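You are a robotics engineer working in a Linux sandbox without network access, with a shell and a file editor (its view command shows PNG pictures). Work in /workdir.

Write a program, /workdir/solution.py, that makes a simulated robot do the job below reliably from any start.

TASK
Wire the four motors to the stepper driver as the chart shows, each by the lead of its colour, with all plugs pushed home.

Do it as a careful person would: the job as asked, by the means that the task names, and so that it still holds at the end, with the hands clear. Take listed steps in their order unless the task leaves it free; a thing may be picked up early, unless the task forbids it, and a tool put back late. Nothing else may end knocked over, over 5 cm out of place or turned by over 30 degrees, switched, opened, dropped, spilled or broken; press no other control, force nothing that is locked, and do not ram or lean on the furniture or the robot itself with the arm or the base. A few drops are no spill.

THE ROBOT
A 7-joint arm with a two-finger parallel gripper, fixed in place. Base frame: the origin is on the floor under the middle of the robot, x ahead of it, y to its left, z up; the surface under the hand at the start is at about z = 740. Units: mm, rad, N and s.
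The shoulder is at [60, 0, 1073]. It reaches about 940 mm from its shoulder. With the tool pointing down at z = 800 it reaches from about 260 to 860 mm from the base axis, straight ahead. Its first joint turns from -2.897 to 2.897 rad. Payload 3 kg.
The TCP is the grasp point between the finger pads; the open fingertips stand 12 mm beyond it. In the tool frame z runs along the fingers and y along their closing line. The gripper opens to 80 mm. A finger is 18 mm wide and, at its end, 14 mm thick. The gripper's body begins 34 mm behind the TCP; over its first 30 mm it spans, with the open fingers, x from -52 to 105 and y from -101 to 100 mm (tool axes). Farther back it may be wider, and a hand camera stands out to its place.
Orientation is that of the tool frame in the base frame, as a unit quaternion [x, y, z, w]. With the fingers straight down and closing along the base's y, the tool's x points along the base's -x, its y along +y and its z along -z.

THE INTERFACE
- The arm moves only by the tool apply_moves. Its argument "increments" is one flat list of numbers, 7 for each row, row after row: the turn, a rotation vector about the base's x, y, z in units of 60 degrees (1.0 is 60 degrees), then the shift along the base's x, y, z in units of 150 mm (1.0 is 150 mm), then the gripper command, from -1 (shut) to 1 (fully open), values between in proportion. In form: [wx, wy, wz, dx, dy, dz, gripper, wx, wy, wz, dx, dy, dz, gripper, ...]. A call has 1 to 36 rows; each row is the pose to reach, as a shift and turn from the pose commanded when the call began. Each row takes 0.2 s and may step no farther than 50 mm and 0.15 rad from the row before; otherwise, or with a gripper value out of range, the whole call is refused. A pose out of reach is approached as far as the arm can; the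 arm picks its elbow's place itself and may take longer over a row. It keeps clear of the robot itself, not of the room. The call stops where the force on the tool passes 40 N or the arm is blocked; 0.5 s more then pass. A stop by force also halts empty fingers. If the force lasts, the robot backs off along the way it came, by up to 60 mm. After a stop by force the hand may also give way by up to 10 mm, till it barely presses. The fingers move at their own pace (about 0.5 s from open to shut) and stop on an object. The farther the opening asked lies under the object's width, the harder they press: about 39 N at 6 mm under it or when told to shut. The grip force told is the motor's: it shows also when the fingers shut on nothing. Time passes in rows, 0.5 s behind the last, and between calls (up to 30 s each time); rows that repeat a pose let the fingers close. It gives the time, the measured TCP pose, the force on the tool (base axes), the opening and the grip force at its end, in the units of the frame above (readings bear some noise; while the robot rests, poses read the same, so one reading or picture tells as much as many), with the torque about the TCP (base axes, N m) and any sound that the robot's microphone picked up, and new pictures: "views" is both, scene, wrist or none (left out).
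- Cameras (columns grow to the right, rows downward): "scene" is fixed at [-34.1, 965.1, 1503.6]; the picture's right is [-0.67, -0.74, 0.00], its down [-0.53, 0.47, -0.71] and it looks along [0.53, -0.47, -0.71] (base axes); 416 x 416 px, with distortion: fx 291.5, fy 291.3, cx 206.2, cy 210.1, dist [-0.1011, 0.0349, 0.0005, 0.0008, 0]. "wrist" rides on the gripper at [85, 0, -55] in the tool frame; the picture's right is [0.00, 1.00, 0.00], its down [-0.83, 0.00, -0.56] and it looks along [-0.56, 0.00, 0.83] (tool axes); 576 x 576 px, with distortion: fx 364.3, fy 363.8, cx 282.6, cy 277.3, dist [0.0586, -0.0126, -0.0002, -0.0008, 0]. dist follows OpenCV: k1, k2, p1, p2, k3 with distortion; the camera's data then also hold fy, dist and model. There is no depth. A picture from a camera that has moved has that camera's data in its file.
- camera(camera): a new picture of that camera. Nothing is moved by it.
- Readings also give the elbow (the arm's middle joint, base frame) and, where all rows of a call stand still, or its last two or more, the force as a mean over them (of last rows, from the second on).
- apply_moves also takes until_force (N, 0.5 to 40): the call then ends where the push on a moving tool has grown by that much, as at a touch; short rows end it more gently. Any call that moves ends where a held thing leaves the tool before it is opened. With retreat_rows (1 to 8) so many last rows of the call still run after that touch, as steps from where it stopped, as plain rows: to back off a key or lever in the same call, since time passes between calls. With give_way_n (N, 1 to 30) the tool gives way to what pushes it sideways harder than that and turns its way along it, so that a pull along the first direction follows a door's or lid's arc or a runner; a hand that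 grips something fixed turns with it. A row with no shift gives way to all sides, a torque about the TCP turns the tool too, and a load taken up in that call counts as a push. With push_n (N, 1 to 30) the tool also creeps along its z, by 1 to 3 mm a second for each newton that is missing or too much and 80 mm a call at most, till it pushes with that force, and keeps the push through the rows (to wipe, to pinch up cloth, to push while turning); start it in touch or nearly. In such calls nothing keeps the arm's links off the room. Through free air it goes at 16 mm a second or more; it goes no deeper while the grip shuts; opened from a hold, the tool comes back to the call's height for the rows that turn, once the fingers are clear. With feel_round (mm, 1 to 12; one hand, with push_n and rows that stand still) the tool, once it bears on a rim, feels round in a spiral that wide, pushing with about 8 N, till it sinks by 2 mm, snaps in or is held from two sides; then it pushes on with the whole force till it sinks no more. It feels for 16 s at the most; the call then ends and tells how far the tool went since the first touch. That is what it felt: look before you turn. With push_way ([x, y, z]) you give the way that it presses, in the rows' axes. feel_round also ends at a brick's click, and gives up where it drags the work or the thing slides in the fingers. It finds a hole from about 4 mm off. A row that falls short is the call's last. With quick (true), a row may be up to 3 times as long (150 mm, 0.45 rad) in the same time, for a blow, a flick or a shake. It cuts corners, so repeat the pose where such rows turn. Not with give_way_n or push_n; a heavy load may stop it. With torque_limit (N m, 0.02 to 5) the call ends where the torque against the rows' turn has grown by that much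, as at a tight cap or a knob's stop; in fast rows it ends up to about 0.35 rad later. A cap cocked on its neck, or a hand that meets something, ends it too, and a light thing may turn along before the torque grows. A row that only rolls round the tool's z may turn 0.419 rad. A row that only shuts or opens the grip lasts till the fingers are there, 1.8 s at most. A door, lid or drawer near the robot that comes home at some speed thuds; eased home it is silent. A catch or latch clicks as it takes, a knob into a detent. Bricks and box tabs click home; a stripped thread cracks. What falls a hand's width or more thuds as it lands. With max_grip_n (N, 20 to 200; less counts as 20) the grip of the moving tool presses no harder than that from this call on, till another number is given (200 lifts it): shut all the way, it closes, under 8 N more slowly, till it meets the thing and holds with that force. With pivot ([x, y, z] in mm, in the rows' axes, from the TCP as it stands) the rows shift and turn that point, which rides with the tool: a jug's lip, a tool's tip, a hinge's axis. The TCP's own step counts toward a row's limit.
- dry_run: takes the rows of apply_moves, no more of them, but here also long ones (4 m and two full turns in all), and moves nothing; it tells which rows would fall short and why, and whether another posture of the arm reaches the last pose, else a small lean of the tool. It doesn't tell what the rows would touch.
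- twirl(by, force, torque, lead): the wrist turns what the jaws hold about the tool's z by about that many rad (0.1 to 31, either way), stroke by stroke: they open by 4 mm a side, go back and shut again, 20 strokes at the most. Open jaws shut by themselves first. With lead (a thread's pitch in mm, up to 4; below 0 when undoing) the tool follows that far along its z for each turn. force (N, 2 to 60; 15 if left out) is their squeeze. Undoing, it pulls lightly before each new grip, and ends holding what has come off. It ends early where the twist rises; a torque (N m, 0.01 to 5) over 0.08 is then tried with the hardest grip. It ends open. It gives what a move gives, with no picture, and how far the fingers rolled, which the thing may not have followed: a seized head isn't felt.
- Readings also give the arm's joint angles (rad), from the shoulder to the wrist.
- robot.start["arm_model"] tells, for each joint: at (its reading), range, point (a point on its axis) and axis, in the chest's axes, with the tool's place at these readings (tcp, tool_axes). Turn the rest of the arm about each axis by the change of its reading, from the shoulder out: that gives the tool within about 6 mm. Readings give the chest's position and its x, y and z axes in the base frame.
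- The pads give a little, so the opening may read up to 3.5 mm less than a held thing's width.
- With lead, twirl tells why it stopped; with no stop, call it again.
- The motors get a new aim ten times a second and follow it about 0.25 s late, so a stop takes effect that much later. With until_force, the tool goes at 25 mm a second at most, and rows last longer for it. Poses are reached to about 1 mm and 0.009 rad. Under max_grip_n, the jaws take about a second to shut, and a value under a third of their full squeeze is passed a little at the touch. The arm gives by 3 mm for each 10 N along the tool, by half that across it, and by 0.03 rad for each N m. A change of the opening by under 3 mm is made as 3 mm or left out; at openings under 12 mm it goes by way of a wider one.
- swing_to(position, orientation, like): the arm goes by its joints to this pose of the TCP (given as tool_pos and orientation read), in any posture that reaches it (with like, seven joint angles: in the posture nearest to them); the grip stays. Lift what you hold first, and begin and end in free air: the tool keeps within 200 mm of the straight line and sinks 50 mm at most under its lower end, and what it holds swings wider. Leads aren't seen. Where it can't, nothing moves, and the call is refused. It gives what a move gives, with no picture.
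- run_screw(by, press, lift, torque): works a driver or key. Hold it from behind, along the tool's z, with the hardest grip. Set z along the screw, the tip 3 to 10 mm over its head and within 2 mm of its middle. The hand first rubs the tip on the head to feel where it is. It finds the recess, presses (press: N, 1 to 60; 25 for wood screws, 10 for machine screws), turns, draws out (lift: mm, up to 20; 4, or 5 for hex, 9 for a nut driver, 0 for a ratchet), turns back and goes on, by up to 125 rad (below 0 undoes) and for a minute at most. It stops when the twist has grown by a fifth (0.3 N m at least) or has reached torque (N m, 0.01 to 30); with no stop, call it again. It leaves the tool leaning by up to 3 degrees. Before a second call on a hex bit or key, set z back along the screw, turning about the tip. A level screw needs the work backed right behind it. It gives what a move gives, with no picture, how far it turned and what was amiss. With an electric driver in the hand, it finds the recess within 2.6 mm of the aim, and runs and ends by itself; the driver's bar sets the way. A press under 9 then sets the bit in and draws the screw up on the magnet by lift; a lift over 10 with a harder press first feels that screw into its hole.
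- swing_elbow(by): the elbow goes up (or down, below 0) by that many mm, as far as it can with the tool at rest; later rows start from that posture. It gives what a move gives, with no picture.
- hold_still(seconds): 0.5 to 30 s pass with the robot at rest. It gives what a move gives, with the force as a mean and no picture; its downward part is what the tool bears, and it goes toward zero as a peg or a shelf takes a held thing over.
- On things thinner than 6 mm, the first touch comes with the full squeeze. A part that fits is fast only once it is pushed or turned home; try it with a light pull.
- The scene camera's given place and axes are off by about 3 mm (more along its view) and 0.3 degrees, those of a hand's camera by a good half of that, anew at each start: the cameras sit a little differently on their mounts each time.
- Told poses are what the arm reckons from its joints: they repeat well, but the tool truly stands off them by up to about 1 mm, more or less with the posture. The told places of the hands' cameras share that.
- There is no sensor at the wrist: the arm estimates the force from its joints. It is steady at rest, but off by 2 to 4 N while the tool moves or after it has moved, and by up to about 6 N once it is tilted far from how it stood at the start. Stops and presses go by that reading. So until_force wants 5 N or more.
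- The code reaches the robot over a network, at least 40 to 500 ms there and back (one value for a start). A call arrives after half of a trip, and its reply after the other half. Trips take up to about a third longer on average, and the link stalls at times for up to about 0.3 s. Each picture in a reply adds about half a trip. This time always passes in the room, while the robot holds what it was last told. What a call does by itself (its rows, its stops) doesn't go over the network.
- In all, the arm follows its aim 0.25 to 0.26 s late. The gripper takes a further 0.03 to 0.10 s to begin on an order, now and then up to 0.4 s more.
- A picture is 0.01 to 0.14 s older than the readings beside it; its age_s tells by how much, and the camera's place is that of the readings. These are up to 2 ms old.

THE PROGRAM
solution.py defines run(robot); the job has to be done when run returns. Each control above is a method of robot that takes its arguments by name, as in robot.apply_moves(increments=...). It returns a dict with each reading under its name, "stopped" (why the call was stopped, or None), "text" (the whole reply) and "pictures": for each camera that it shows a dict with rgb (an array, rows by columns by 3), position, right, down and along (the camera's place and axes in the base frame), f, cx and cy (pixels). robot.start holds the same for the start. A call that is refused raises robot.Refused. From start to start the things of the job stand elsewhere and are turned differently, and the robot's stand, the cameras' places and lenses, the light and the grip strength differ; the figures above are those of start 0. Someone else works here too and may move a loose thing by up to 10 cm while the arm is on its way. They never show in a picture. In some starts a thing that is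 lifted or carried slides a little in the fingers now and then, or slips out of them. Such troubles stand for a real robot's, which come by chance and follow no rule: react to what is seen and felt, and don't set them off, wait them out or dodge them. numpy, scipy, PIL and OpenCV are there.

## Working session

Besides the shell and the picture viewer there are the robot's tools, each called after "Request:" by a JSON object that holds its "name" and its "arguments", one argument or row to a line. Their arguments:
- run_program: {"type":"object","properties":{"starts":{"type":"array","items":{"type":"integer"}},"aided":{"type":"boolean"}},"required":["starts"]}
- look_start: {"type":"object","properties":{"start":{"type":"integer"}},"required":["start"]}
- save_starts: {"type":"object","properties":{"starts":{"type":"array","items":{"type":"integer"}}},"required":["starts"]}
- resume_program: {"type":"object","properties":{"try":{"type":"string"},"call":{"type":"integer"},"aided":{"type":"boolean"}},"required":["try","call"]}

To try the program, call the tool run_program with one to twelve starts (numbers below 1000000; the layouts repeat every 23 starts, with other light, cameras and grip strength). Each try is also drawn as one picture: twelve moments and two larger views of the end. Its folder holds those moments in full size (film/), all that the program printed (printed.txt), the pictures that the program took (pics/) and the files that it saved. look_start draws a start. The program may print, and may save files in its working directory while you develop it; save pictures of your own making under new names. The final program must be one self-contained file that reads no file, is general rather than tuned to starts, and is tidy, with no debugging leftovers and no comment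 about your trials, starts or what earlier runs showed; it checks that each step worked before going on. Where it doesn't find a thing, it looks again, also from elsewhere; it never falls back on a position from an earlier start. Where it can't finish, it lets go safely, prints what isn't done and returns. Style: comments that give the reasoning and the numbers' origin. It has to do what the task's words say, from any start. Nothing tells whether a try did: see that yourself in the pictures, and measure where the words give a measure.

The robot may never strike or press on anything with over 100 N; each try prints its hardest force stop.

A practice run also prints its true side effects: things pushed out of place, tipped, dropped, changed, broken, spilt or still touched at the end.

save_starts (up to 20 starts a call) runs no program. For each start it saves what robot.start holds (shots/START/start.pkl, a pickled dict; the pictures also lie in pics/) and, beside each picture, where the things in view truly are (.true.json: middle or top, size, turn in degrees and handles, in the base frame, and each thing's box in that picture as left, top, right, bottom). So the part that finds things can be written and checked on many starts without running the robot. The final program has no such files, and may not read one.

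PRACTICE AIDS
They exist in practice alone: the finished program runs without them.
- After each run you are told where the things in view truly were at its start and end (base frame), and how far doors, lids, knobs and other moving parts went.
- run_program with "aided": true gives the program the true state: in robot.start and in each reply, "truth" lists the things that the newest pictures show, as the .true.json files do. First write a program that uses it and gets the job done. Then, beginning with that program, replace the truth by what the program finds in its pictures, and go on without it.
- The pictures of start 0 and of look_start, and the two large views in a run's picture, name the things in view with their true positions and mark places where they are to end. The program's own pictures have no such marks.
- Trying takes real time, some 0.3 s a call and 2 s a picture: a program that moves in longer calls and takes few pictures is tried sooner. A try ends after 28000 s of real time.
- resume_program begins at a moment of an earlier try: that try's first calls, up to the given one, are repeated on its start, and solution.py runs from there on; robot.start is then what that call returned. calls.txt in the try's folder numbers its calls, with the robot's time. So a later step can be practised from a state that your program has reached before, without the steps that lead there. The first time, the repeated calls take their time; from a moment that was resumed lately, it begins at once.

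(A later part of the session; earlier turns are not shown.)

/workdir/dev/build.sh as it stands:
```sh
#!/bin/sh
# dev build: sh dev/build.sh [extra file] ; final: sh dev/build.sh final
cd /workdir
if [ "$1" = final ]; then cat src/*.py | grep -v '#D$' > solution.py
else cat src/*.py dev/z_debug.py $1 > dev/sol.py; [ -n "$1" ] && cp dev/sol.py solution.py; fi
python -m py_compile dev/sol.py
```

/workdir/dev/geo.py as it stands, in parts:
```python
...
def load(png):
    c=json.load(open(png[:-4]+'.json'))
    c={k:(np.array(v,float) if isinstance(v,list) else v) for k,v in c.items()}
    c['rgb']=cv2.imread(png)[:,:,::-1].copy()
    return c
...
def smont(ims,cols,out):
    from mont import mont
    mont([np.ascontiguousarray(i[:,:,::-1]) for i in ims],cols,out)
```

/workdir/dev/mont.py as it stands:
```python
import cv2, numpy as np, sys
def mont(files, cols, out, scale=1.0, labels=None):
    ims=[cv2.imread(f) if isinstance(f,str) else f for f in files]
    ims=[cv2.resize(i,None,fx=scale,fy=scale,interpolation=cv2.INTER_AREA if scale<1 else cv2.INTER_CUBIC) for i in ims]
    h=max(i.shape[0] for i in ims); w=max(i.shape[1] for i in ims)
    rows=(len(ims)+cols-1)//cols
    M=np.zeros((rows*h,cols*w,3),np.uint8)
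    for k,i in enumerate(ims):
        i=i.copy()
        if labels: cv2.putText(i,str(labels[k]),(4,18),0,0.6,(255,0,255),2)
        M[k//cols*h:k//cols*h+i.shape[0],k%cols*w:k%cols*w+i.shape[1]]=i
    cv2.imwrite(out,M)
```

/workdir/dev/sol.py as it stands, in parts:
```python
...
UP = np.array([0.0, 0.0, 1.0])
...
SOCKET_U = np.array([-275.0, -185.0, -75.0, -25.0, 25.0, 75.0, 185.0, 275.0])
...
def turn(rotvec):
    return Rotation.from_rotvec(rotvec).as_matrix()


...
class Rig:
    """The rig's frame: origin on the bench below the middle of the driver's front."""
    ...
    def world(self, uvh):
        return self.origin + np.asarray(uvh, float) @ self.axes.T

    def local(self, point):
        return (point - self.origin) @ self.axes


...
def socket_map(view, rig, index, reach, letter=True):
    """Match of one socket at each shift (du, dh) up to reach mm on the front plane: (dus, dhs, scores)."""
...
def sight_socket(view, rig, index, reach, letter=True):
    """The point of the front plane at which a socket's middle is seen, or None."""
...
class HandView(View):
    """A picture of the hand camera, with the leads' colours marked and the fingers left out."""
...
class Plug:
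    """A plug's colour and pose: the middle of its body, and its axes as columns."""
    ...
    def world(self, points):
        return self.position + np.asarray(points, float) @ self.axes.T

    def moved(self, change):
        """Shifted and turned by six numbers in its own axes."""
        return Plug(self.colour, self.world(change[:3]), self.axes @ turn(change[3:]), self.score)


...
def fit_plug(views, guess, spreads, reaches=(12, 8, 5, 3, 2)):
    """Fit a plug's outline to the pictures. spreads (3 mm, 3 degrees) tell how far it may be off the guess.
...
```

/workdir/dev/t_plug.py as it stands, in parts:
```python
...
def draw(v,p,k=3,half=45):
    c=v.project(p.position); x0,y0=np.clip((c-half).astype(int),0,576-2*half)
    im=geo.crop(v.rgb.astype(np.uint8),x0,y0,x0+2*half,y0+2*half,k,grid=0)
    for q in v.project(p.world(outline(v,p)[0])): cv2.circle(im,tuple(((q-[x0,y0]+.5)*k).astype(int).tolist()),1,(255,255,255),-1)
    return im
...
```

Request:
{"name": "run_program", "arguments": {
  "starts": [14,17]
}}

```text
start 14: the program ran to its end; ended at 364 s after 186 calls; force stops 0; side effects: none; picture: runs/009_start14/film.png
truly, at the start (base frame, mm): motor lead middle [268.0, 445.0, 743.0]; lead plug middle [375.0, 514.0, 747.0], turned -74.0 degrees; lead plug middle [395.0, 445.0, 747.0], turned -74.0 degrees; motor lead middle [443.0, 331.0, 743.0]; lead plug middle [536.0, 418.0, 747.0], turned -63.0 degrees; lead plug middle [569.0, 354.0, 747.0], turned -63.0 degrees; motor lead middle [590.0, 220.0, 743.0]; lead plug middle [670.0, 320.0, 747.0], turned -55.0 degrees; lead plug middle [711.0, 261.0, 747.0], turned -55.0 degrees; motor lead middle [205.0, 593.0, 743.0]; lead plug middle [302.0, 675.0, 747.0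], turned -66.0 degrees; lead plug middle [332.0, 610.0, 747.0], turned -66.0 degrees
truly, at the end (base frame, mm): motor lead middle [583.0, 372.0, 777.0]; lead plug middle [472.0, 501.0, 759.0], turned -100.0 degrees; lead plug middle [495.0, 327.0, 751.0], turned -102.0 degrees; motor lead middle [335.0, 512.0, 756.0]; lead plug middle [361.0, 649.0, 772.0], turned -41.0 degrees; lead plug middle [439.0, 573.0, 772.0], turned -45.0 degrees; motor lead middle [490.0, 358.0, 754.0]; lead plug middle [509.0, 502.0, 771.0], turned -45.0 degrees; lead plug middle [623.0, 389.0, 772.0], turned -45.0 degrees; motor lead middle [544.0, 331.0, 767.0]; lead plug middle [686.0, 326.0, 772.0], turned -46.0 degrees; lead plug middle [545.0, 467.0, 772.0], turned -45.0 degrees
home [0, 1, 2, 3, 4, 5, 6, 7] 364.2

start 17: the program ran to its end; ended at 464 s after 218 calls; force stops 0; side effects: none; picture: runs/009_start17/film.png
truly, at the start (base frame, mm): motor lead middle [476.0, 377.0, 743.0]; lead plug middle [563.0, 470.0, 747.0], turned -59.0 degrees; lead plug middle [600.0, 408.0, 747.0], turned -59.0 degrees; motor lead middle [572.0, 208.0, 743.0]; lead plug middle [565.0, 335.0, 747.0], turned -13.0 degrees; lead plug middle [635.0, 318.0, 747.0], turned -13.0 degrees; motor lead middle [690.0, 158.0, 743.0]; lead plug middle [693.0, 286.0, 747.0], turned -18.0 degrees; lead plug middle [762.0, 264.0, 747.0], turned -18.0 degrees; motor lead middle [343.0, 500.0, 743.0]; lead plug middle [417.0, 604.0, 747.0], turned -52.0 degrees; lead plug middle [461.0, 547.0, 747.0], turned -52.0 degrees
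truly, at the end (base frame, mm): motor lead middle [477.0, 422.0, 752.0]; lead plug middle [457.0, 574.0, 747.0], turned -9.0 degrees; lead plug middle [615.0, 467.0, 772.0], turned -46.0 degrees; motor lead middle [455.0, 457.0, 759.0]; lead plug middle [502.0, 580.0, 772.0], turned -45.0 degrees; lead plug middle [580.0, 502.0, 772.0], turned -45.0 degrees; motor lead middle [624.0, 292.0, 756.0]; lead plug middle [651.0, 432.0, 772.0], turned -45.0 degrees; lead plug middle [764.0, 318.0, 772.0], turned -45.0 degrees; motor lead middle [518.0, 347.0, 750.0]; lead plug middle [389.0, 480.0, 747.0], turned 33.0 degrees; lead plug middle [686.0, 397.0, 772.0], turned -47.0 degrees
home [0, 1, 2, 3, 4, 5, 6] 464.2
```

```bash
cd /workdir; cat runs/009_start14/log.txt | cut -c1-170; python - <<'E'
import sys,glob; sys.path.insert(0,'dev')
from mont import mont
mont(sorted(glob.glob('runs/009_start14/top*.png'))+sorted(glob.glob('runs/009_start17/top*.png')),4,'dev/a.png',1.0)
E
```

```text
   7.9 chart [0 1 1 0 2 3 2 3] [1.02 0.08 -0.12 2.02 -0.07 0.60 0.16]
  19.2 cal 16 [0 1 2 3 4 5 6 7] 0.09 [-1.75 -0.74 2.04] [0.01 -0.00 0.00] [498 526 740] 45.0
  25.6 loose red 1 [[[-15.0 -133] -30.0 1.00] [[-78.0 -99.0] -30.0 0.99]]
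  30.1   inspect [-79.2 -98.8 7.27] -28.8 rise -0.87 roll 0.08 score 1.00 1
  30.1    nose 0.91 0.83
  30.1   grasps True [[body 0.00 2.27 30 0.00] [body 0.50 2.27 22 0.00]]
  33.3   hover [0.30 0.37 -0.12] 1.00
  38.0   shut body width 14.4 22.8 [0.08 0.03 -0.68]
  38.0   hold [1.59 -0.01 -0.22] 0.13 0.84
  41.9   carried 14.4 [0.40 0.00 -0.80] None
  43.3   hold [0.85 -0.36 0.04] -0.41 0.88
  43.3   mouth None
  46.9   enter True 8.26 [2.69 -6.22 1.20] [0.04 4.74 0.20]
  49.3   push -4.50 -1.37 [3.87 -13.5 2.23] snap None
  53.5   seated? motor X -0.52 1.00
  57.1 loose red 1 [[[-17.0 -129] -60.0 0.99]]
  62.4   inspect [-19.4 -130 6.45] -60.6 rise -0.95 roll 0.03 score 1.00 1
  62.4    nose 0.77 0.75
  62.4   grasps True [[body 0.00 2 30 0.00] [body 0.50 2 22 0.00]]
  65.8   hover [0.41 0.21 0.00] 1.00
  70.2   shut body width 14.4 23.2 [0.07 -0.12 0.09]
  70.2   hold [1.52 -0.11 -0.11] 1.49 0.86
  74.2   carried 14.4 [-0.40 -1.10 -0.40] None
  75.5   hold [1.15 -0.02 0.49] 0.57 0.94
  75.5   mouth [-0.31 -0.00 0.17]
  79.0   enter True 8.17 [-0.64 -3.61 -0.80] [-0.53 4.83 -0.11]
  81.4   push -4.50 -1.75 [1.74 -12.1 0.41] snap None
  85.6   seated? driver X 0.48 1.00
  91.6 loose green 1 [[[173 -74.0] -18.0 1.00] [[104 -52.0] -18.0 1.00]]
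  96.0   inspect [103 -52.7 6.90] -18.3 rise -0.58 roll 0.07 score 1.00 1
  96.0    nose 0.84 0.86
  96.0   grasps False [[body 0.00 2 30 0.00] [body 0.50 2 22 0.00]]
  99.1   hover [0.33 0.47 -0.07] 0.99
 103.5   shut body width 14.4 23.1 [0.18 0.14 -0.31]
 103.5   hold [1.08 -0.13 -0.08] 0.74 0.83
 108.5   carried 14.4 [1.90 -0.20 0.40] None
 109.9   hold [0.89 -0.02 0.13] -0.68 0.83
 109.9   mouth None
 113.4   enter True 8.27 [-0.21 -4.45 1.70] [-0.51 4.73 -0.51]
 115.8   push -4.50 -1.24 [1.23 -12.5 2.67] snap None
 120.5   seated? motor Y -0.29 0.97
 124.5 loose green 1 [[[103 -89.0] -60.0 1.00]]
 129.6   inspect [103 -90.3 6.39] -64.0 rise -0.12 roll -0.27 score 1.00 1
 129.6    nose 0.79 0.77
 129.6   grasps True [[body 2.00 2 27 11.5] [body 3.00 6 27 11.5]]
 132.9   hover [0.62 0.49 -0.08] 0.95
 137.5   shut body width 14.4 23.0 [-0.35 -0.52 -0.01]
 137.5   hold [3.41 -0.03 0.08] 1.64 0.79
 141.1   carried 14.4 [-0.20 -0.70 -0.40] None
 142.5   hold [2.75 0.27 0.78] 0.29 0.88
 142.5   mouth [-0.27 -0.00 0.38]
 146.0   enter True 8.71 [0.28 -4.24 1.30] [-0.59 4.29 -0.19]
 148.4   push -4.50 -1.52 [1.93 -10.7 2.00] snap None
 152.6   seated? driver Y 0.44 1.00
 159.1 loose blue 1 [[[340 -39.0] -12.0 1.00] [[269 -25.0] -12.0 0.99]]
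 163.3   inspect [267 -27.6 6.95] -9.79 rise -0.79 roll 1.45 score 0.79 9
 163.3    nose 1.26 0.90
 163.3   grasps True [[body 0.00 2 30 0.00] [body 0.50 2 22 0.00]]
 168.7   hover [0.19 0.15 -0.03] 1.00
 173.1   shut body width 14.4 23.4 [-0.31 -0.52 -0.31]
 173.1   hold [0.99 -0.34 0.07] -0.62 0.82
 178.1   carried 14.4 [0.20 0.90 -0.30] None
 179.5   hold [0.63 -0.18 0.09] -0.18 0.86
 179.5   mouth [-0.09 0.00 0.19]
 183.0   enter True 8.74 [0.21 -3.18 -1.60] [-0.05 4.26 -0.49]
 185.2   push -4.50 -1.06 [0.00 -12.9 1.19] snap None
 189.5   seated? driver Z 0.40 1.00
 193.5 loose blue 1 [[[304 -52.0] -54.0 0.99]]
 198.5   inspect [302 -52.9 6.99] -53.5 rise -0.91 roll 0.22 score 0.78 9
 198.5    nose 0.77 0.80
 198.5   grasps False [[body 2.00 2 27 11.5] [body 3.00 6 27 11.5]]
 202.9   hover [0.39 0.59 -0.20] 0.77
 207.3   shut body width 14.4 22.8 [-0.10 0.34 -0.01]
 207.3   hold [3.12 -0.05 -0.33] -0.96 0.73
 211.2   carried 14.4 [1.30 -0.20 -0.10] None
 212.6   hold [2.66 -0.27 0.11] -0.71 0.92
 212.6   mouth None
 216.2   enter True 8.92 [-0.92 -2.33 -0.20] [0.14 4.08 -0.58]
 218.3   push -4.50 -1.26 [-1.27 -11.0 1.40] snap None
 222.6   seated? motor Z 0.09 1.00
 229.6 loose yellow 1 [[[-244 -33.0] -18.0 0.99] [[-176 -63.0] -24.0 0.84]]
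 234.2   inspect [-177 -61.5 7.11] -20.8 rise -0.94 roll -0.28 score 0.77 9
 234.2    nose 0.97 0.88
 234.2   grasps True [[cable 15.4 0.80 22 -2.52] [cable 15.7 0.80 22 -0.41]]
 239.5   hover [0.75 0.42 0.00] 0.74
 244.3   shut cable width 3.50 22.9 [0.12 -0.01 0.10]
 252.6 loose yellow 1 [[[-201 -98.0] -12.0 1.00] [[-250 -63.0] -12.0 0.93]]
 256.9   inspect [-202 -99.5 6.86] -12.4 rise -0.83 roll -0.74 score 1.00 1
 256.9    nose 0.95 0.95
 256.9   grasps True [[cable 13.0 0.80 22 4.84] [cable 13.3 0.80 22 -22.3]]
 260.4   hover [0.39 -0.19 -0.04] 1.00
 265.0   shut cable width 3.50 23.2 [0.58 0.29 0.40]
 273.1 loose yellow 1 [[[-215 -141] -6.00 0.92] [[-252 -80.0] -18.0 0.91]]
 277.2   inspect [-217 -141 6.93] -5.87 rise -1.49 roll -1.60 score 0.81 9
 277.2    nose 0.94 0.83
 277.2   grasps True [[cable 10.3 0.80 22 1.10] [cable 10.6 0.80 22 -0.05]]
 282.1   hover [-0.19 -0.21 -0.05] 0.73
 286.8   shut cable width 3.50 22.4 [0.43 -0.47 0.40]
 294.7 loose yellow 1 [[[-210 -177] -18.0 0.97] [[-257 -102] -24.0 0.95]]
 299.1   inspect [-210 -176 6.67] -20.6 rise -0.07 roll -0.24 score 0.99 1
 299.1    nose 1.40 1.36
 299.1   grasps True [[body 0.00 2 30 0.00] [body 0.50 2 22 0.00]]
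 302.2   hover [-0.11 0.29 0.01] 1.00
 306.7   shut body width 14.4 22.9 [-0.13 -0.62 -0.41]
 306.7   hold [1.15 -0.01 0.32] 0.88 0.91
 311.5   carried 14.4 [-0.30 0.30 -0.30] None
 312.9   hold [1.74 0.33 0.41] 0.29 0.94
 312.9   mouth [-0.33 0.00 0.31]
 316.4   enter True 8.15 [-1.48 -4.60 0.00] [-0.10 4.85 -0.33]
 318.6   push -4.50 -2.32 [-1.33 -10.8 2.27] snap None
 322.8   seated? driver E 0.30 1.00
 326.8 loose yellow 1 [[[-233 -124] 48.0 0.95]]
 331.5   inspect [-233 -124 6.90] 49.9 rise -0.83 roll -1.68 score 0.73 9
 331.5    nose 0.93 0.90
 331.5   grasps True [[body 22.5 2 30 0.00] [body 23.5 6 30 0.00]]
 336.9   hover [0.38 0.38 0.01] 0.45
 341.5   shut body width 14.4 22.8 [0.21 -0.07 -0.11]
 341.5   hold [0.37 0.06 0.44] -0.00 0.30
 347.9   carried 14.4 [0.00 0.40 -1.20] None
 349.2   hold [0.36 -0.14 0.51] 0.35 0.47
 349.2   mouth None
 353.0   enter True 7.06 [-0.92 -4.17 -1.70] [0.01 5.94 -0.28]
 355.2   push -4.50 -0.53 [-3.20 -16.0 1.07] snap None
 359.8   seated? motor E 0.12 1.00
```

View /workdir/dev/a.png

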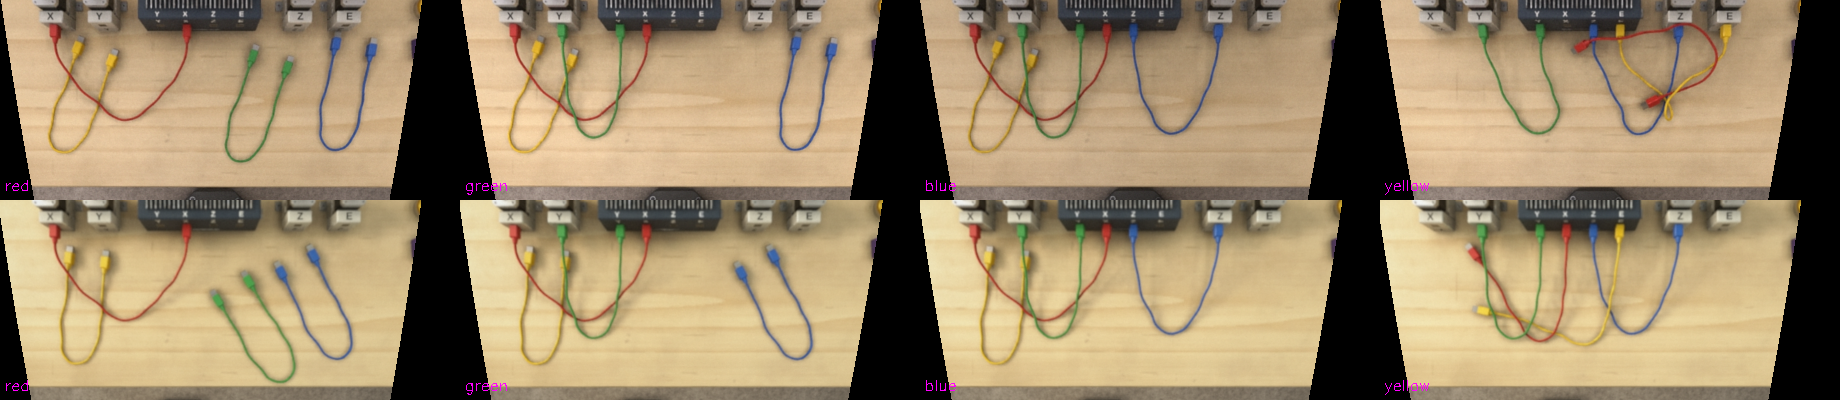

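```bash
cd /workdir; awk '$1>225' runs/009_start17/log.txt | grep -v -e nose -e hover -e mouth | cut -c1-140; python - <<'E'
import cv2
a=cv2.imread('runs/009_start14/tiles.jpg'); print(a.shape); cv2.imwrite('dev/a.png',a[[*range(0,420),*range(840,1260)]])
E
```

```text
 227.2   enter True 7.21 [-0.84 -2.41 -0.30] [0.45 5.79 0.09]
 229.2   push -4.50 6.32 [-0.20 -5.59 1.60]  stopped in row 6: the force on the tool changed by as much as was asked; the commanded pose now
 231.0   hold [0.63 0.06 -0.46] 1.86 0.66
 235.1   enter True 6.75 [-0.49 -2.48 1.30] [-0.14 6.25 -0.32]
 237.4   push -4.50 6.21 [-0.84 -4.81 3.10]  stopped in row 8: the force on the tool changed by as much as was asked; the commanded pose now
 241.3   carried 13.7 [0.00 -0.30 1.40] None
 249.2 loose blue 1 [[[221 -48.0] -30.0 0.99] [[15.0 -86.0] 30.0 0.98]]
 254.3   inspect [15.8 -87.5 7.18] 29.5 rise -0.75 roll 5.47 score 0.70 9
 254.3   grasps True [[body 0.00 2.18 30 0.00] [body 0.50 2.18 22 0.00]]
 264.4   shut body width 14.1 40.7 [0.24 -0.53 0.01]
 264.4   hold [2.73 1.26 -0.46] 0.84 0.80
 267.9   carried 13.9 [-0.20 -1.80 0.10] None
 269.5   hold [2.85 1.56 -0.37] 1.38 0.80
 273.5   enter True 8.20 [0.57 -3.53 -0.30] [-0.32 4.80 -0.80]
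 275.8   push -4.50 -2.62 [0.84 -10.5 0.90] snap None
 280.4   seated? driver Z 0.94 1.00
 283.9 loose blue 1 [[[221 -49.0] -30.0 0.98]]
 289.2   inspect [220 -47.5 6.53] -27.9 rise -0.83 roll -2.16 score 0.73 9
 289.2   grasps True [[body 0.00 2 30 0.00] [body 0.50 2 22 0.00]]
 299.3   shut body width 14.2 40.7 [-0.27 -0.37 -0.41]
 299.3   hold [3.02 1.26 -0.01] 0.40 0.81
 303.7   carried 14.2 [0.50 -1.60 0.80] None
 305.3   hold [2.76 1.41 -0.01] 1.18 0.85
 309.2   enter True 7.33 [0.79 -4.17 0.60] [0.02 5.67 -0.31]
 311.6   push -4.50 -1.80 [-1.95 -17.1 2.48]  None
 313.2   push -8 -3.84 [-0.93 -18.2 3.04] snap None
 318.3   seated? motor Z -0.75 1.00
 326.2 loose yellow 1 [[[-189 -65.0] -6.00 0.95] [[-261 -57.0] -6.00 0.84]]
 331.0   inspect [-191 -65.2 7.14] -6.89 rise -0.44 roll -1.63 score 0.75 9
 331.0   grasps True [[cable 16.3 0.80 22 1.53] [cable 16.9 0.80 22 -24.3]]
 342.2   shut cable width 2.90 41.5 [0.31 0.31 -0.30]
 351.3 loose yellow 1 [[[-195 -108] -12.0 0.95] [[-260 -80.0] -6.00 0.85]]
 356.2   inspect [-197 -108 6.79] -6.96 rise -0.73 roll -1.73 score 0.99 1
 356.2   grasps True [[cable 13.0 0.80 22 5.72] [cable 13.3 0.80 22 6.87]]
 365.0   shut cable width 2.70 40.9 [-0.07 0.21 -0.60]
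 374.0 loose yellow 1 [[[-208 -152] 0.00 0.93] [[-259 -92.0] -12.0 0.88]]
 378.8   inspect [-208 -151 6.15] -0.83 rise -2.40 roll -1.25 score 0.80 9
 378.8   grasps True [[cable 10.3 0.80 22 0.64] [cable 10.6 0.80 22 -0.20]]
 389.8   shut cable width 2.90 41.5 [0.37 -0.04 0.60]
 398.8 loose yellow 1 [[[-260 -113] -18.0 0.93] [[-200 -186] -18.0 0.93]]
 403.7   inspect [-202 -186 6.23] -16.2 rise -0.85 roll 0.28 score 0.92 1
 403.7   grasps True [[body 0.00 2 30 0.00] [body 0.50 2 22 0.00]]
 412.4   shut body width 14.2 41.1 [0.28 -0.28 -0.61]
 412.4   hold [1.21 1.69 0.64] 2.33 0.90
 417.9   carried 13.9 [-1.30 -0.60 1.40] None
 419.4   hold [2.42 1.72 -0.08] 3.39 0.86
 423.6   enter True 7.89 [1.07 -4.45 0.20] [-1.32 5.11 -1.07]
 426.0   push -4.50 -2.72 [0.14 -11.0 0.32] snap None
 430.6   seated? driver E 1.03 1.00
 435.1 loose yellow 1 [[[-233 -138] 54.0 0.99]]
 440.5   inspect [-232 -139 6.03] 55.5 rise -1.05 roll -2.95 score 0.95 1
 440.5   grasps True [[cable 27.4 0.80 22 4.75] [cable 27.7 0.80 22 4.65]]
 453.6   shut cable width 5.20 40.5 [-0.41 0.27 0.40]
(1260, 1680, 3)
```

View /workdir/dev/a.png

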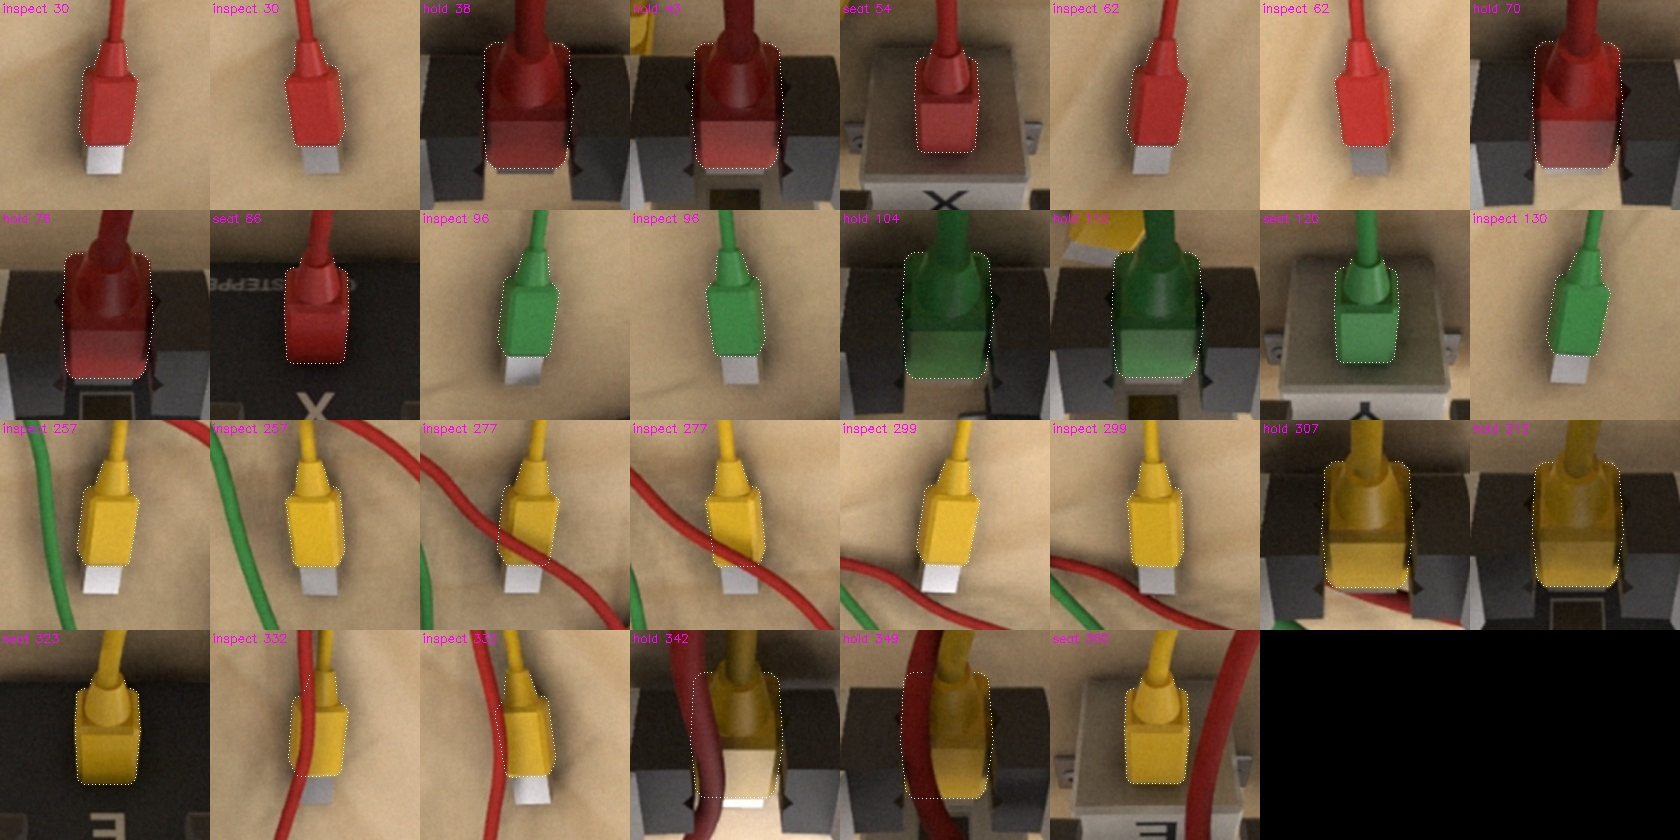

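```bash
cd /workdir; grep -e cal -e chart runs/009_start17/log.txt; awk '$1>195 && $1<250' runs/009_start17/log.txt | cut -c1-300; grep -e enter -e push -e mouth -e seated runs/009_start17/log.txt | awk '$1<200' | cut -c1-120;  python - <<'E'
import cv2
a=cv2.imread('runs/009_start17/tiles.jpg'); print(a.shape); cv2.imwrite('dev/a.png',a[420:1050])
E
```

```text
   9.2 chart [0 1 1 0 2 3 2 3] [0.28 0.25 0.41 1.82 -0.10 0.66 -0.02]
  21.8 cal 16 [0 1 2 3 4 5 6 7] 0.26 [2.74 -0.18 -1.82] [-0.04 -0.02 -0.24] [639 457 740] 44.9
 195.2 loose blue 1 [[[225 -50.0] 24.0 0.98] [[159 -84.0] 30.0 0.96]]
 200.3   inspect [160 -85.3 6.68] 26.9 rise -1.66 roll -0.40 score 0.76 9
 200.3    nose 0.86 0.74
 200.3   grasps True [[body 0.00 2 30 0.00] [body 0.50 2 22 0.00]]
 205.2   hover [1.38 0.32 -0.12] 1.00
 210.1   shut body width 14.1 40.9 [-0.07 0.54 0.19]
 210.1   hold [2.89 1.32 -0.48] 3.23 0.87
 213.8   carried 13.7 [0.20 -1.60 0.70] None
 215.4   hold [3.23 1.39 -3.43] -1.95 0.57
 215.4   mouth [-0.13 0.00 0.29]
 219.3   enter True 9.14 [-1.05 -6.15 1.10] [-0.61 3.86 -0.36]
 221.3   push -4.50 7.86 [-0.34 -5.02 2.20]  stopped in row 6: the force on the tool changed by as much as was asked; the commanded pose now lies on the row's line, as far along as the tool got
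 223.1   hold [2.06 -0.18 -0.83] 1.37 0.71
 223.1   mouth None
 227.2   enter True 7.21 [-0.84 -2.41 -0.30] [0.45 5.79 0.09]
 229.2   push -4.50 6.32 [-0.20 -5.59 1.60]  stopped in row 6: the force on the tool changed by as much as was asked; the commanded pose now lies on the row's line, as far along as the tool got
 231.0   hold [0.63 0.06 -0.46] 1.86 0.66
 231.0   mouth None
 235.1   enter True 6.75 [-0.49 -2.48 1.30] [-0.14 6.25 -0.32]
 237.4   push -4.50 6.21 [-0.84 -4.81 3.10]  stopped in row 8: the force on the tool changed by as much as was asked; the commanded pose now lies on the row's line, as far along as the tool got
 241.3   carried 13.7 [0.00 -0.30 1.40] None
 249.2 loose blue 1 [[[221 -48.0] -30.0 0.99] [[15.0 -86.0] 30.0 0.98]]
  49.1   mouth None
  52.9   enter True 7.85 [0.50 -2.90 -0.70] [-0.23 5.15 -0.15]
  55.4   push -4.50 -2.23 [1.73 -13.8 0.70] snap None
  60.1   seated? motor X 0.26 1.00
  85.0   mouth [-0.36 0.00 0.02]
  88.7   enter True 7.73 [-0.76 -5.73 0.00] [-0.68 5.27 -0.46]
  91.0   push -4.50 -1.84 [-1.22 -14.4 3.33] snap None
  95.8   seated? driver X 0.65 1.00
 141.4   mouth None
 145.4   enter True 8.12 [0.37 -5.02 0.80] [-0.24 4.88 -0.53]
 148.0   push -4.50 -1.81 [0.78 -15.3 1.29] snap None
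 153.1   seated? motor Y 0.43 1.00
 177.0   mouth [-0.26 0.00 -0.05]
 180.8   enter True 8.40 [0.37 -6.15 1.60] [-0.26 4.60 -0.40]
 183.2   push -4.50 -1.31 [-0.29 -13.7 2.22] snap None
 187.9   seated? driver Y 0.86 1.00
(1470, 1680, 3)
```

View /workdir/dev/a.png

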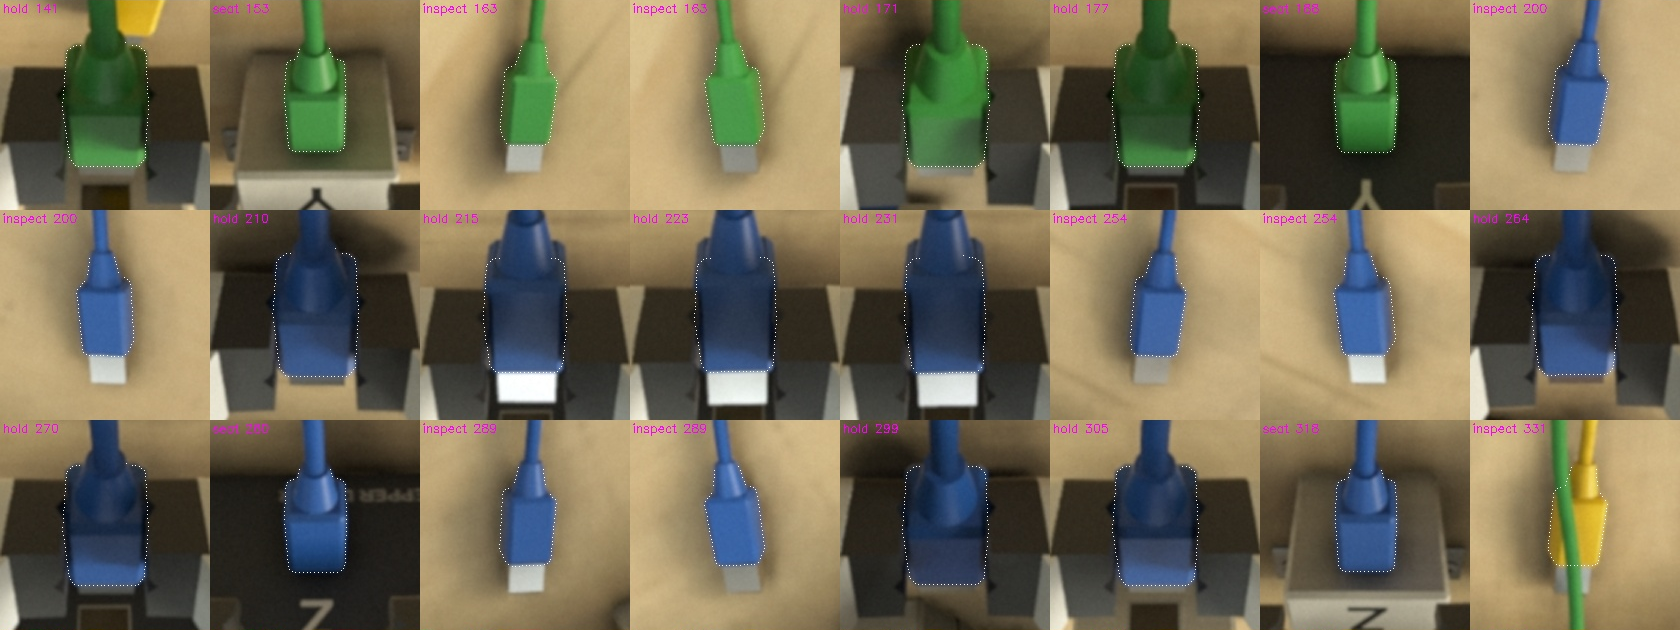

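```bash
cd /workdir; cat > dev/t_hold.py <<'E'
import sys,time,pickle,glob,json; sys.path.insert(0,'dev')
from sol import *; import geo
from t_plug import draw
run='runs/009_start17'
o,y,m,wood=pickle.load(open(run+'/keep.pkl','rb'))['cal']; rig=Rig(o,y)
calls={int(l.split()[0]):float(l.split()[1]) for l in open(run+'/calls.txt')}
def pic(t):
    k=min(calls,key=lambda k:abs(calls[k]-t)); return geo.load(f'{run}/pics/{k:03d}_wrist.png')
ims=[]
for t,col,idx in ((215.4,2,4),(269.5,2,4),(305.3,2,6),(141.4,1,1),(49.1,0,0),(177,1,2)):
    v=HandView(pic(t),m,wood,14)
    g=Plug(col,rig.world([SOCKET_U[idx],-60,32]),turn(UP*rig.yaw))
    out=[]
    for up,tip in ((0,0),(0,0.25),(0,-0.25),(-4,0),(-4,-0.35),(-4,0.35),(3,0)):
        f=fit_plug([v],g.moved([0,0,up,0,tip,0]),[4,1.5,2.5,0.7,7,0.7],(10,6,4,3,2))
        out.append(f)
    print(t,' | '.join('%s %.0f %.2f'%(((f.position-g.position)@g.axes).round(1),f.rise,f.score) for f in out))
    for letter in (True,False):
        s=sight_socket(v,rig,idx,4,letter); print('   mouth',letter,None if s is None else (rig.local(s)-[SOCKET_U[idx],0,32]).round(2), socket_map(v,rig,idx,4,letter)[2].max())
    ims.append(draw(v,max(out,key=lambda f:f.score),2,80))
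geo.smont(ims,6,'dev/a.png')
E
sh dev/build.sh; python dev/t_hold.py
```

```text
Traceback (most recent call last):
  File "/workdir/dev/t_hold.py", line 11, in <module>
    v=HandView(pic(t),m,wood,14)
               ~~~^^^
  File "/workdir/dev/t_hold.py", line 8, in pic
    k=min(calls,key=lambda k:abs(calls[k]-t)); return geo.load(f'{run}/pics/{k:03d}_wrist.png')
                                                      ~~~~~~~~^^^^^^^^^^^^^^^^^^^^^^^^^^^^^^^^^
  File "/workdir/dev/geo.py", line 3, in load
    c=json.load(open(png[:-4]+'.json'))
                ~~~~^^^^^^^^^^^^^^^^^^
FileNotFoundError: [Errno 2] No such file or directory: 'runs/009_start17/pics/097_wrist.json'
```

View /workdir/dev/a.png

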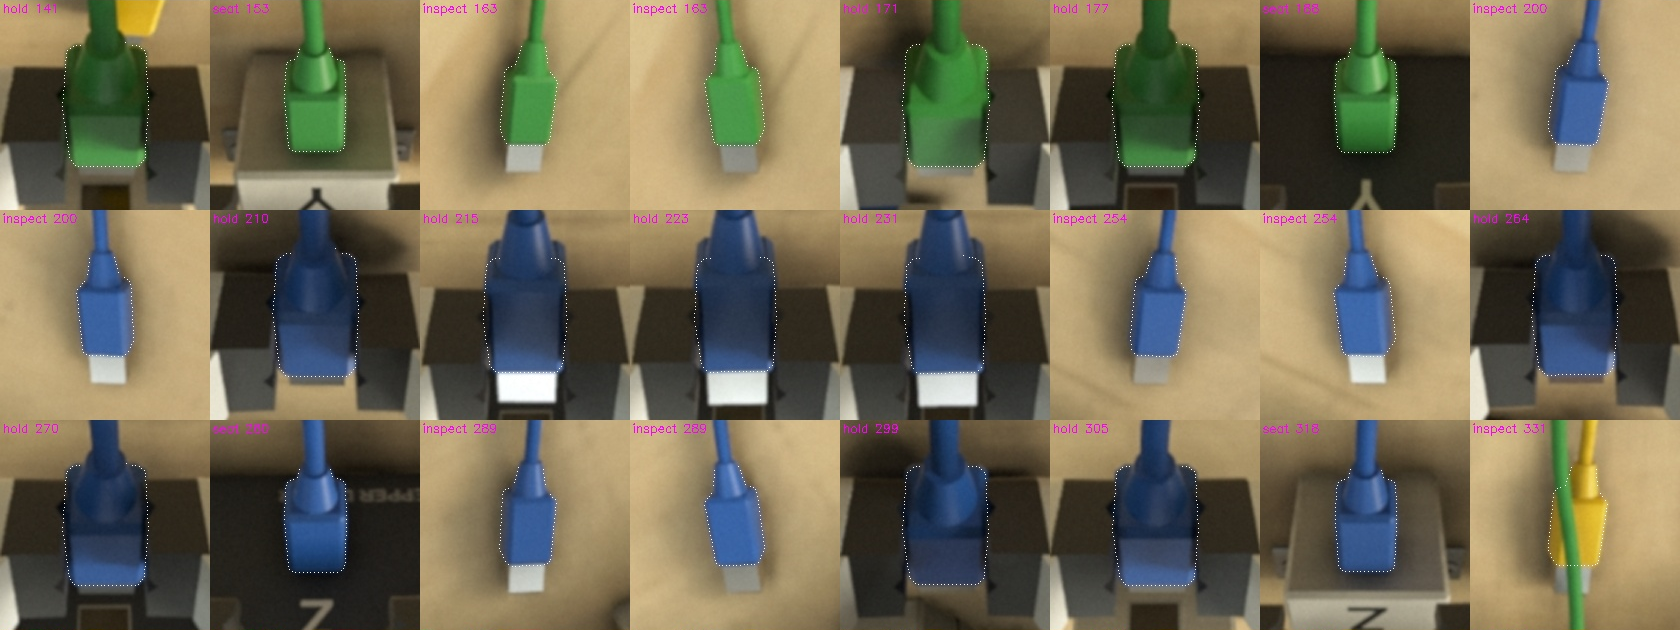

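```bash
cd /workdir; ls runs/009_start17/pics | grep png | tr '\n' ' '; du -sh runs/009_start17; df -h . | tail -1; sed -n 90,104p runs/009_start17/calls.txt
```

```text
000_scene.png 000_wrist.png 001_wrist.png 003_wrist.png 004_wrist.png 006_wrist.png 007_wrist.png 008_wrist.png 010_wrist.png 011_wrist.png 013_wrist.png 014_wrist.png 017_wrist.png 019_wrist.png 025_wrist.png 033_wrist.png 035_wrist.png 037_wrist.png 038_wrist.png 041_wrist.png 044_wrist.png 048_wrist.png 056_wrist.png 058_wrist.png 060_wrist.png 061_wrist.png 063_wrist.png 065_wrist.png 068_wrist.png 072_wrist.png 073_wrist.png 075_wrist.png 077_wrist.png 080_wrist.png 083_wrist.png 091_wrist.png 093_wrist.png 095_wrist.png 096_wrist.png 098_wrist.png 101_wrist.png 105_wrist.png 112_wrist.png 114_wrist.png 115_wrist.png 116_wrist.png 118_wrist.png 120_wrist.png 122_wrist.png 126_wrist.png 131_wrist.png 135_wrist.png 148_wrist.png 149_wrist.png 150_wrist.png 152_wrist.png 155_wrist.png 158_wrist.png 165_wrist.png 167_wrist.png 168_wrist.png 169_wrist.png 172_wrist.png 174_wrist.png 178_wrist.png 186_wrist.png 188_wrist.png 190_wrist.png 191_wrist.png 192_wrist.png 194_wrist.png 197_wrist.png 203_wrist.png 204_wrist.png 205_wrist.png 208_wrist.png 210_wrist.png 216_wrist.png 217_wrist.png 218_wrist.png 221_wrist.png 223_wrist.png 229_wrist.png 231_wrist.png 232_wrist.png 234_wrist.png 236_wrist.png 239_wrist.png 246_wrist.png 248_wrist.png 249_wrist.png 250_wrist.png 252_wrist.png 255_wrist.png 261_wrist.png 43M	runs/009_start17
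/dev/vda        252G  1.9G   80G   3% /
90 200.3 s apply_moves
91 203.8 s apply_moves
92 205.2 s apply_moves
93 208.3 s apply_moves
94 210.1 s apply_moves
95 211.8 s apply_moves
96 213.8 s apply_moves
97 215.4 s apply_moves
98 217.5 s apply_moves
99 219.3 s apply_moves
100 221.3 s apply_moves
101 223.1 s apply_moves
102 225.2 s apply_moves
103 227.2 s apply_moves
104 229.2 s apply_moves
```

```bash
cd /workdir; cat runs/009_start17/pics/112_wrist.json; echo; python - <<'E'
import sys,pickle,glob,json; sys.path.insert(0,'dev')
from sol import *
run='runs/009_start17'
o,y,m,wood=pickle.load(open(run+'/keep.pkl','rb'))['cal']; rig=Rig(o,y)
for f in sorted(glob.glob(run+'/pics/*wrist.json')):
    p=rig.local(np.array(json.load(open(f))['position']))
    if 60<p[2]<90 and abs(p[1]+160)<15: print(f[-14:-11],p.round(),end='; ')
E
```

```text
{"position": [498.8, 420.9, 860.1], "right": [-0.7078, 0.7063, -0.0136], "down": [0.4944, 0.5089, 0.7048], "along": [0.5047, 0.4921, -0.7093], "f": 364.3, "cx": 282.6, "cy": 277.3, "fy": 363.8, "dist": [0.0586, -0.0126, -0.0002, -0.0008, 0], "model": "radial", "age_s": 0.109}
025 [-275. -159.   78.]; 048 [ -26. -160.   78.]; 083 [-184. -159.   78.]; 105 [ -74. -159.   79.]; 126 [  25. -158.   78.]; 131 [  26. -163.   79.]; 135 [  25. -164.   81.]; 158 [  25. -160.   77.]; 178 [ 184. -160.   77.]; 239 [  75. -159.   77.]; 
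```

```bash
cd /workdir; python - <<'E'
s=open('dev/t_hold.py').read()
s=s.replace("k=min(calls,key=lambda k:abs(calls[k]-t)); return","k=t; return").replace("((215.4,2,4),(269.5,2,4),(305.3,2,6),(141.4,1,1),(49.1,0,0),(177,1,2))","((126,2,4),(158,2,4),(178,2,6),(83,1,1),(25,0,0),(105,1,2))")
open('dev/t_hold.py','w').write(s)
E
python dev/t_hold.py
```

```text
126 [ 6.   0.9 -4.9] -4 0.68 | [ 7.   0.8 -4.3] -10 0.72 | [ 5.6  0.8 -3.8] 14 0.43 | [ 4.2  1.  -6.7] 18 0.80 | [ 4.5  1.  -6.9] 20 0.87 | [ 5.9  0.8 -6.1] -16 0.44 | [ 5.   0.6 -1.3] -1 0.34
   mouth True [-0.13  0.    0.29] 0.85920423
   mouth False None 0.5953586
158 [ 2.7  1.4 -1.4] 2 0.81 | [ 6.1  1.4 -0.3] -13 0.86 | [ 2.9  1.4 -1.6] 2 0.81 | [ 3.1  1.4 -1.6] 2 0.80 | [ 1.   1.4 -2.3] 15 0.62 | [ 3.2  1.4 -3. ] -9 0.39 | [ 3.5  1.4 -0.5] -6 0.67
   mouth True [-0.25 -0.   -0.05] 0.9252351
   mouth False [-0.22 -0.   -0.04] 0.8725589
178 [ 2.7  1.7 -0.3] 2 0.83 | [ 2.5  1.7 -0.2] 1 0.83 | [ 3.   1.7 -0.5] 2 0.84 | [ 3.   1.7 -0.5] 2 0.82 | [ 1.8  1.7 -1.2] 11 0.65 | [ 2.7  1.6 -3.7] -20 0.58 | [ 2.5  1.7 -0.2] 1 0.84
   mouth True None 0.65422666
   mouth False [-0.2  -0.   -0.14] 0.9692262
83 [ 2.8  0.9 -0.3] 2 0.86 | [2.3 0.9 0.1] 1 0.86 | [ 3.   0.9 -0.4] 3 0.86 | [ 3.2  0.9 -0.5] 3 0.87 | [ 2.2  0.9 -1.2] 12 0.70 | [ 3.3  0.8 -3.7] -20 0.64 | [ 2.5  0.9 -0.1] 2 0.84
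   mouth True None 0.6310031
   mouth False [-0.01  0.   -0.58] 0.97285205
25 [ 2.9  1.9 -0.2] 3 0.87 | [ 2.7  1.9 -0.1] 2 0.86 | [ 3.1  1.9 -0.3] 4 0.87 | [ 3.2  1.8 -0.4] 3 0.87 | [ 3.8  1.9 -0.7] 5 0.86 | [ 2.8  1.7 -3.1] -18 0.61 | [ 2.6  1.9 -0. ] 3 0.89
   mouth True None 0.61427075
   mouth False [-0.2  -0.   -0.66] 0.9700723
105 [1.  1.6 0.3] 1 0.91 | [0.7 1.6 0.4] 1 0.90 | [1.4 1.6 0. ] 2 0.93 | [1.4 1.6 0. ] 2 0.92 | [ 1.8  1.6 -0.1] 2 0.98 | [ 1.7  1.4 -2.7] -17 0.60 | [0.8 1.6 0.4] 1 0.90
   mouth True [-0.26  0.   -0.05] 0.88458264
   mouth False [-0.35  0.   -0.04] 0.7437893
```

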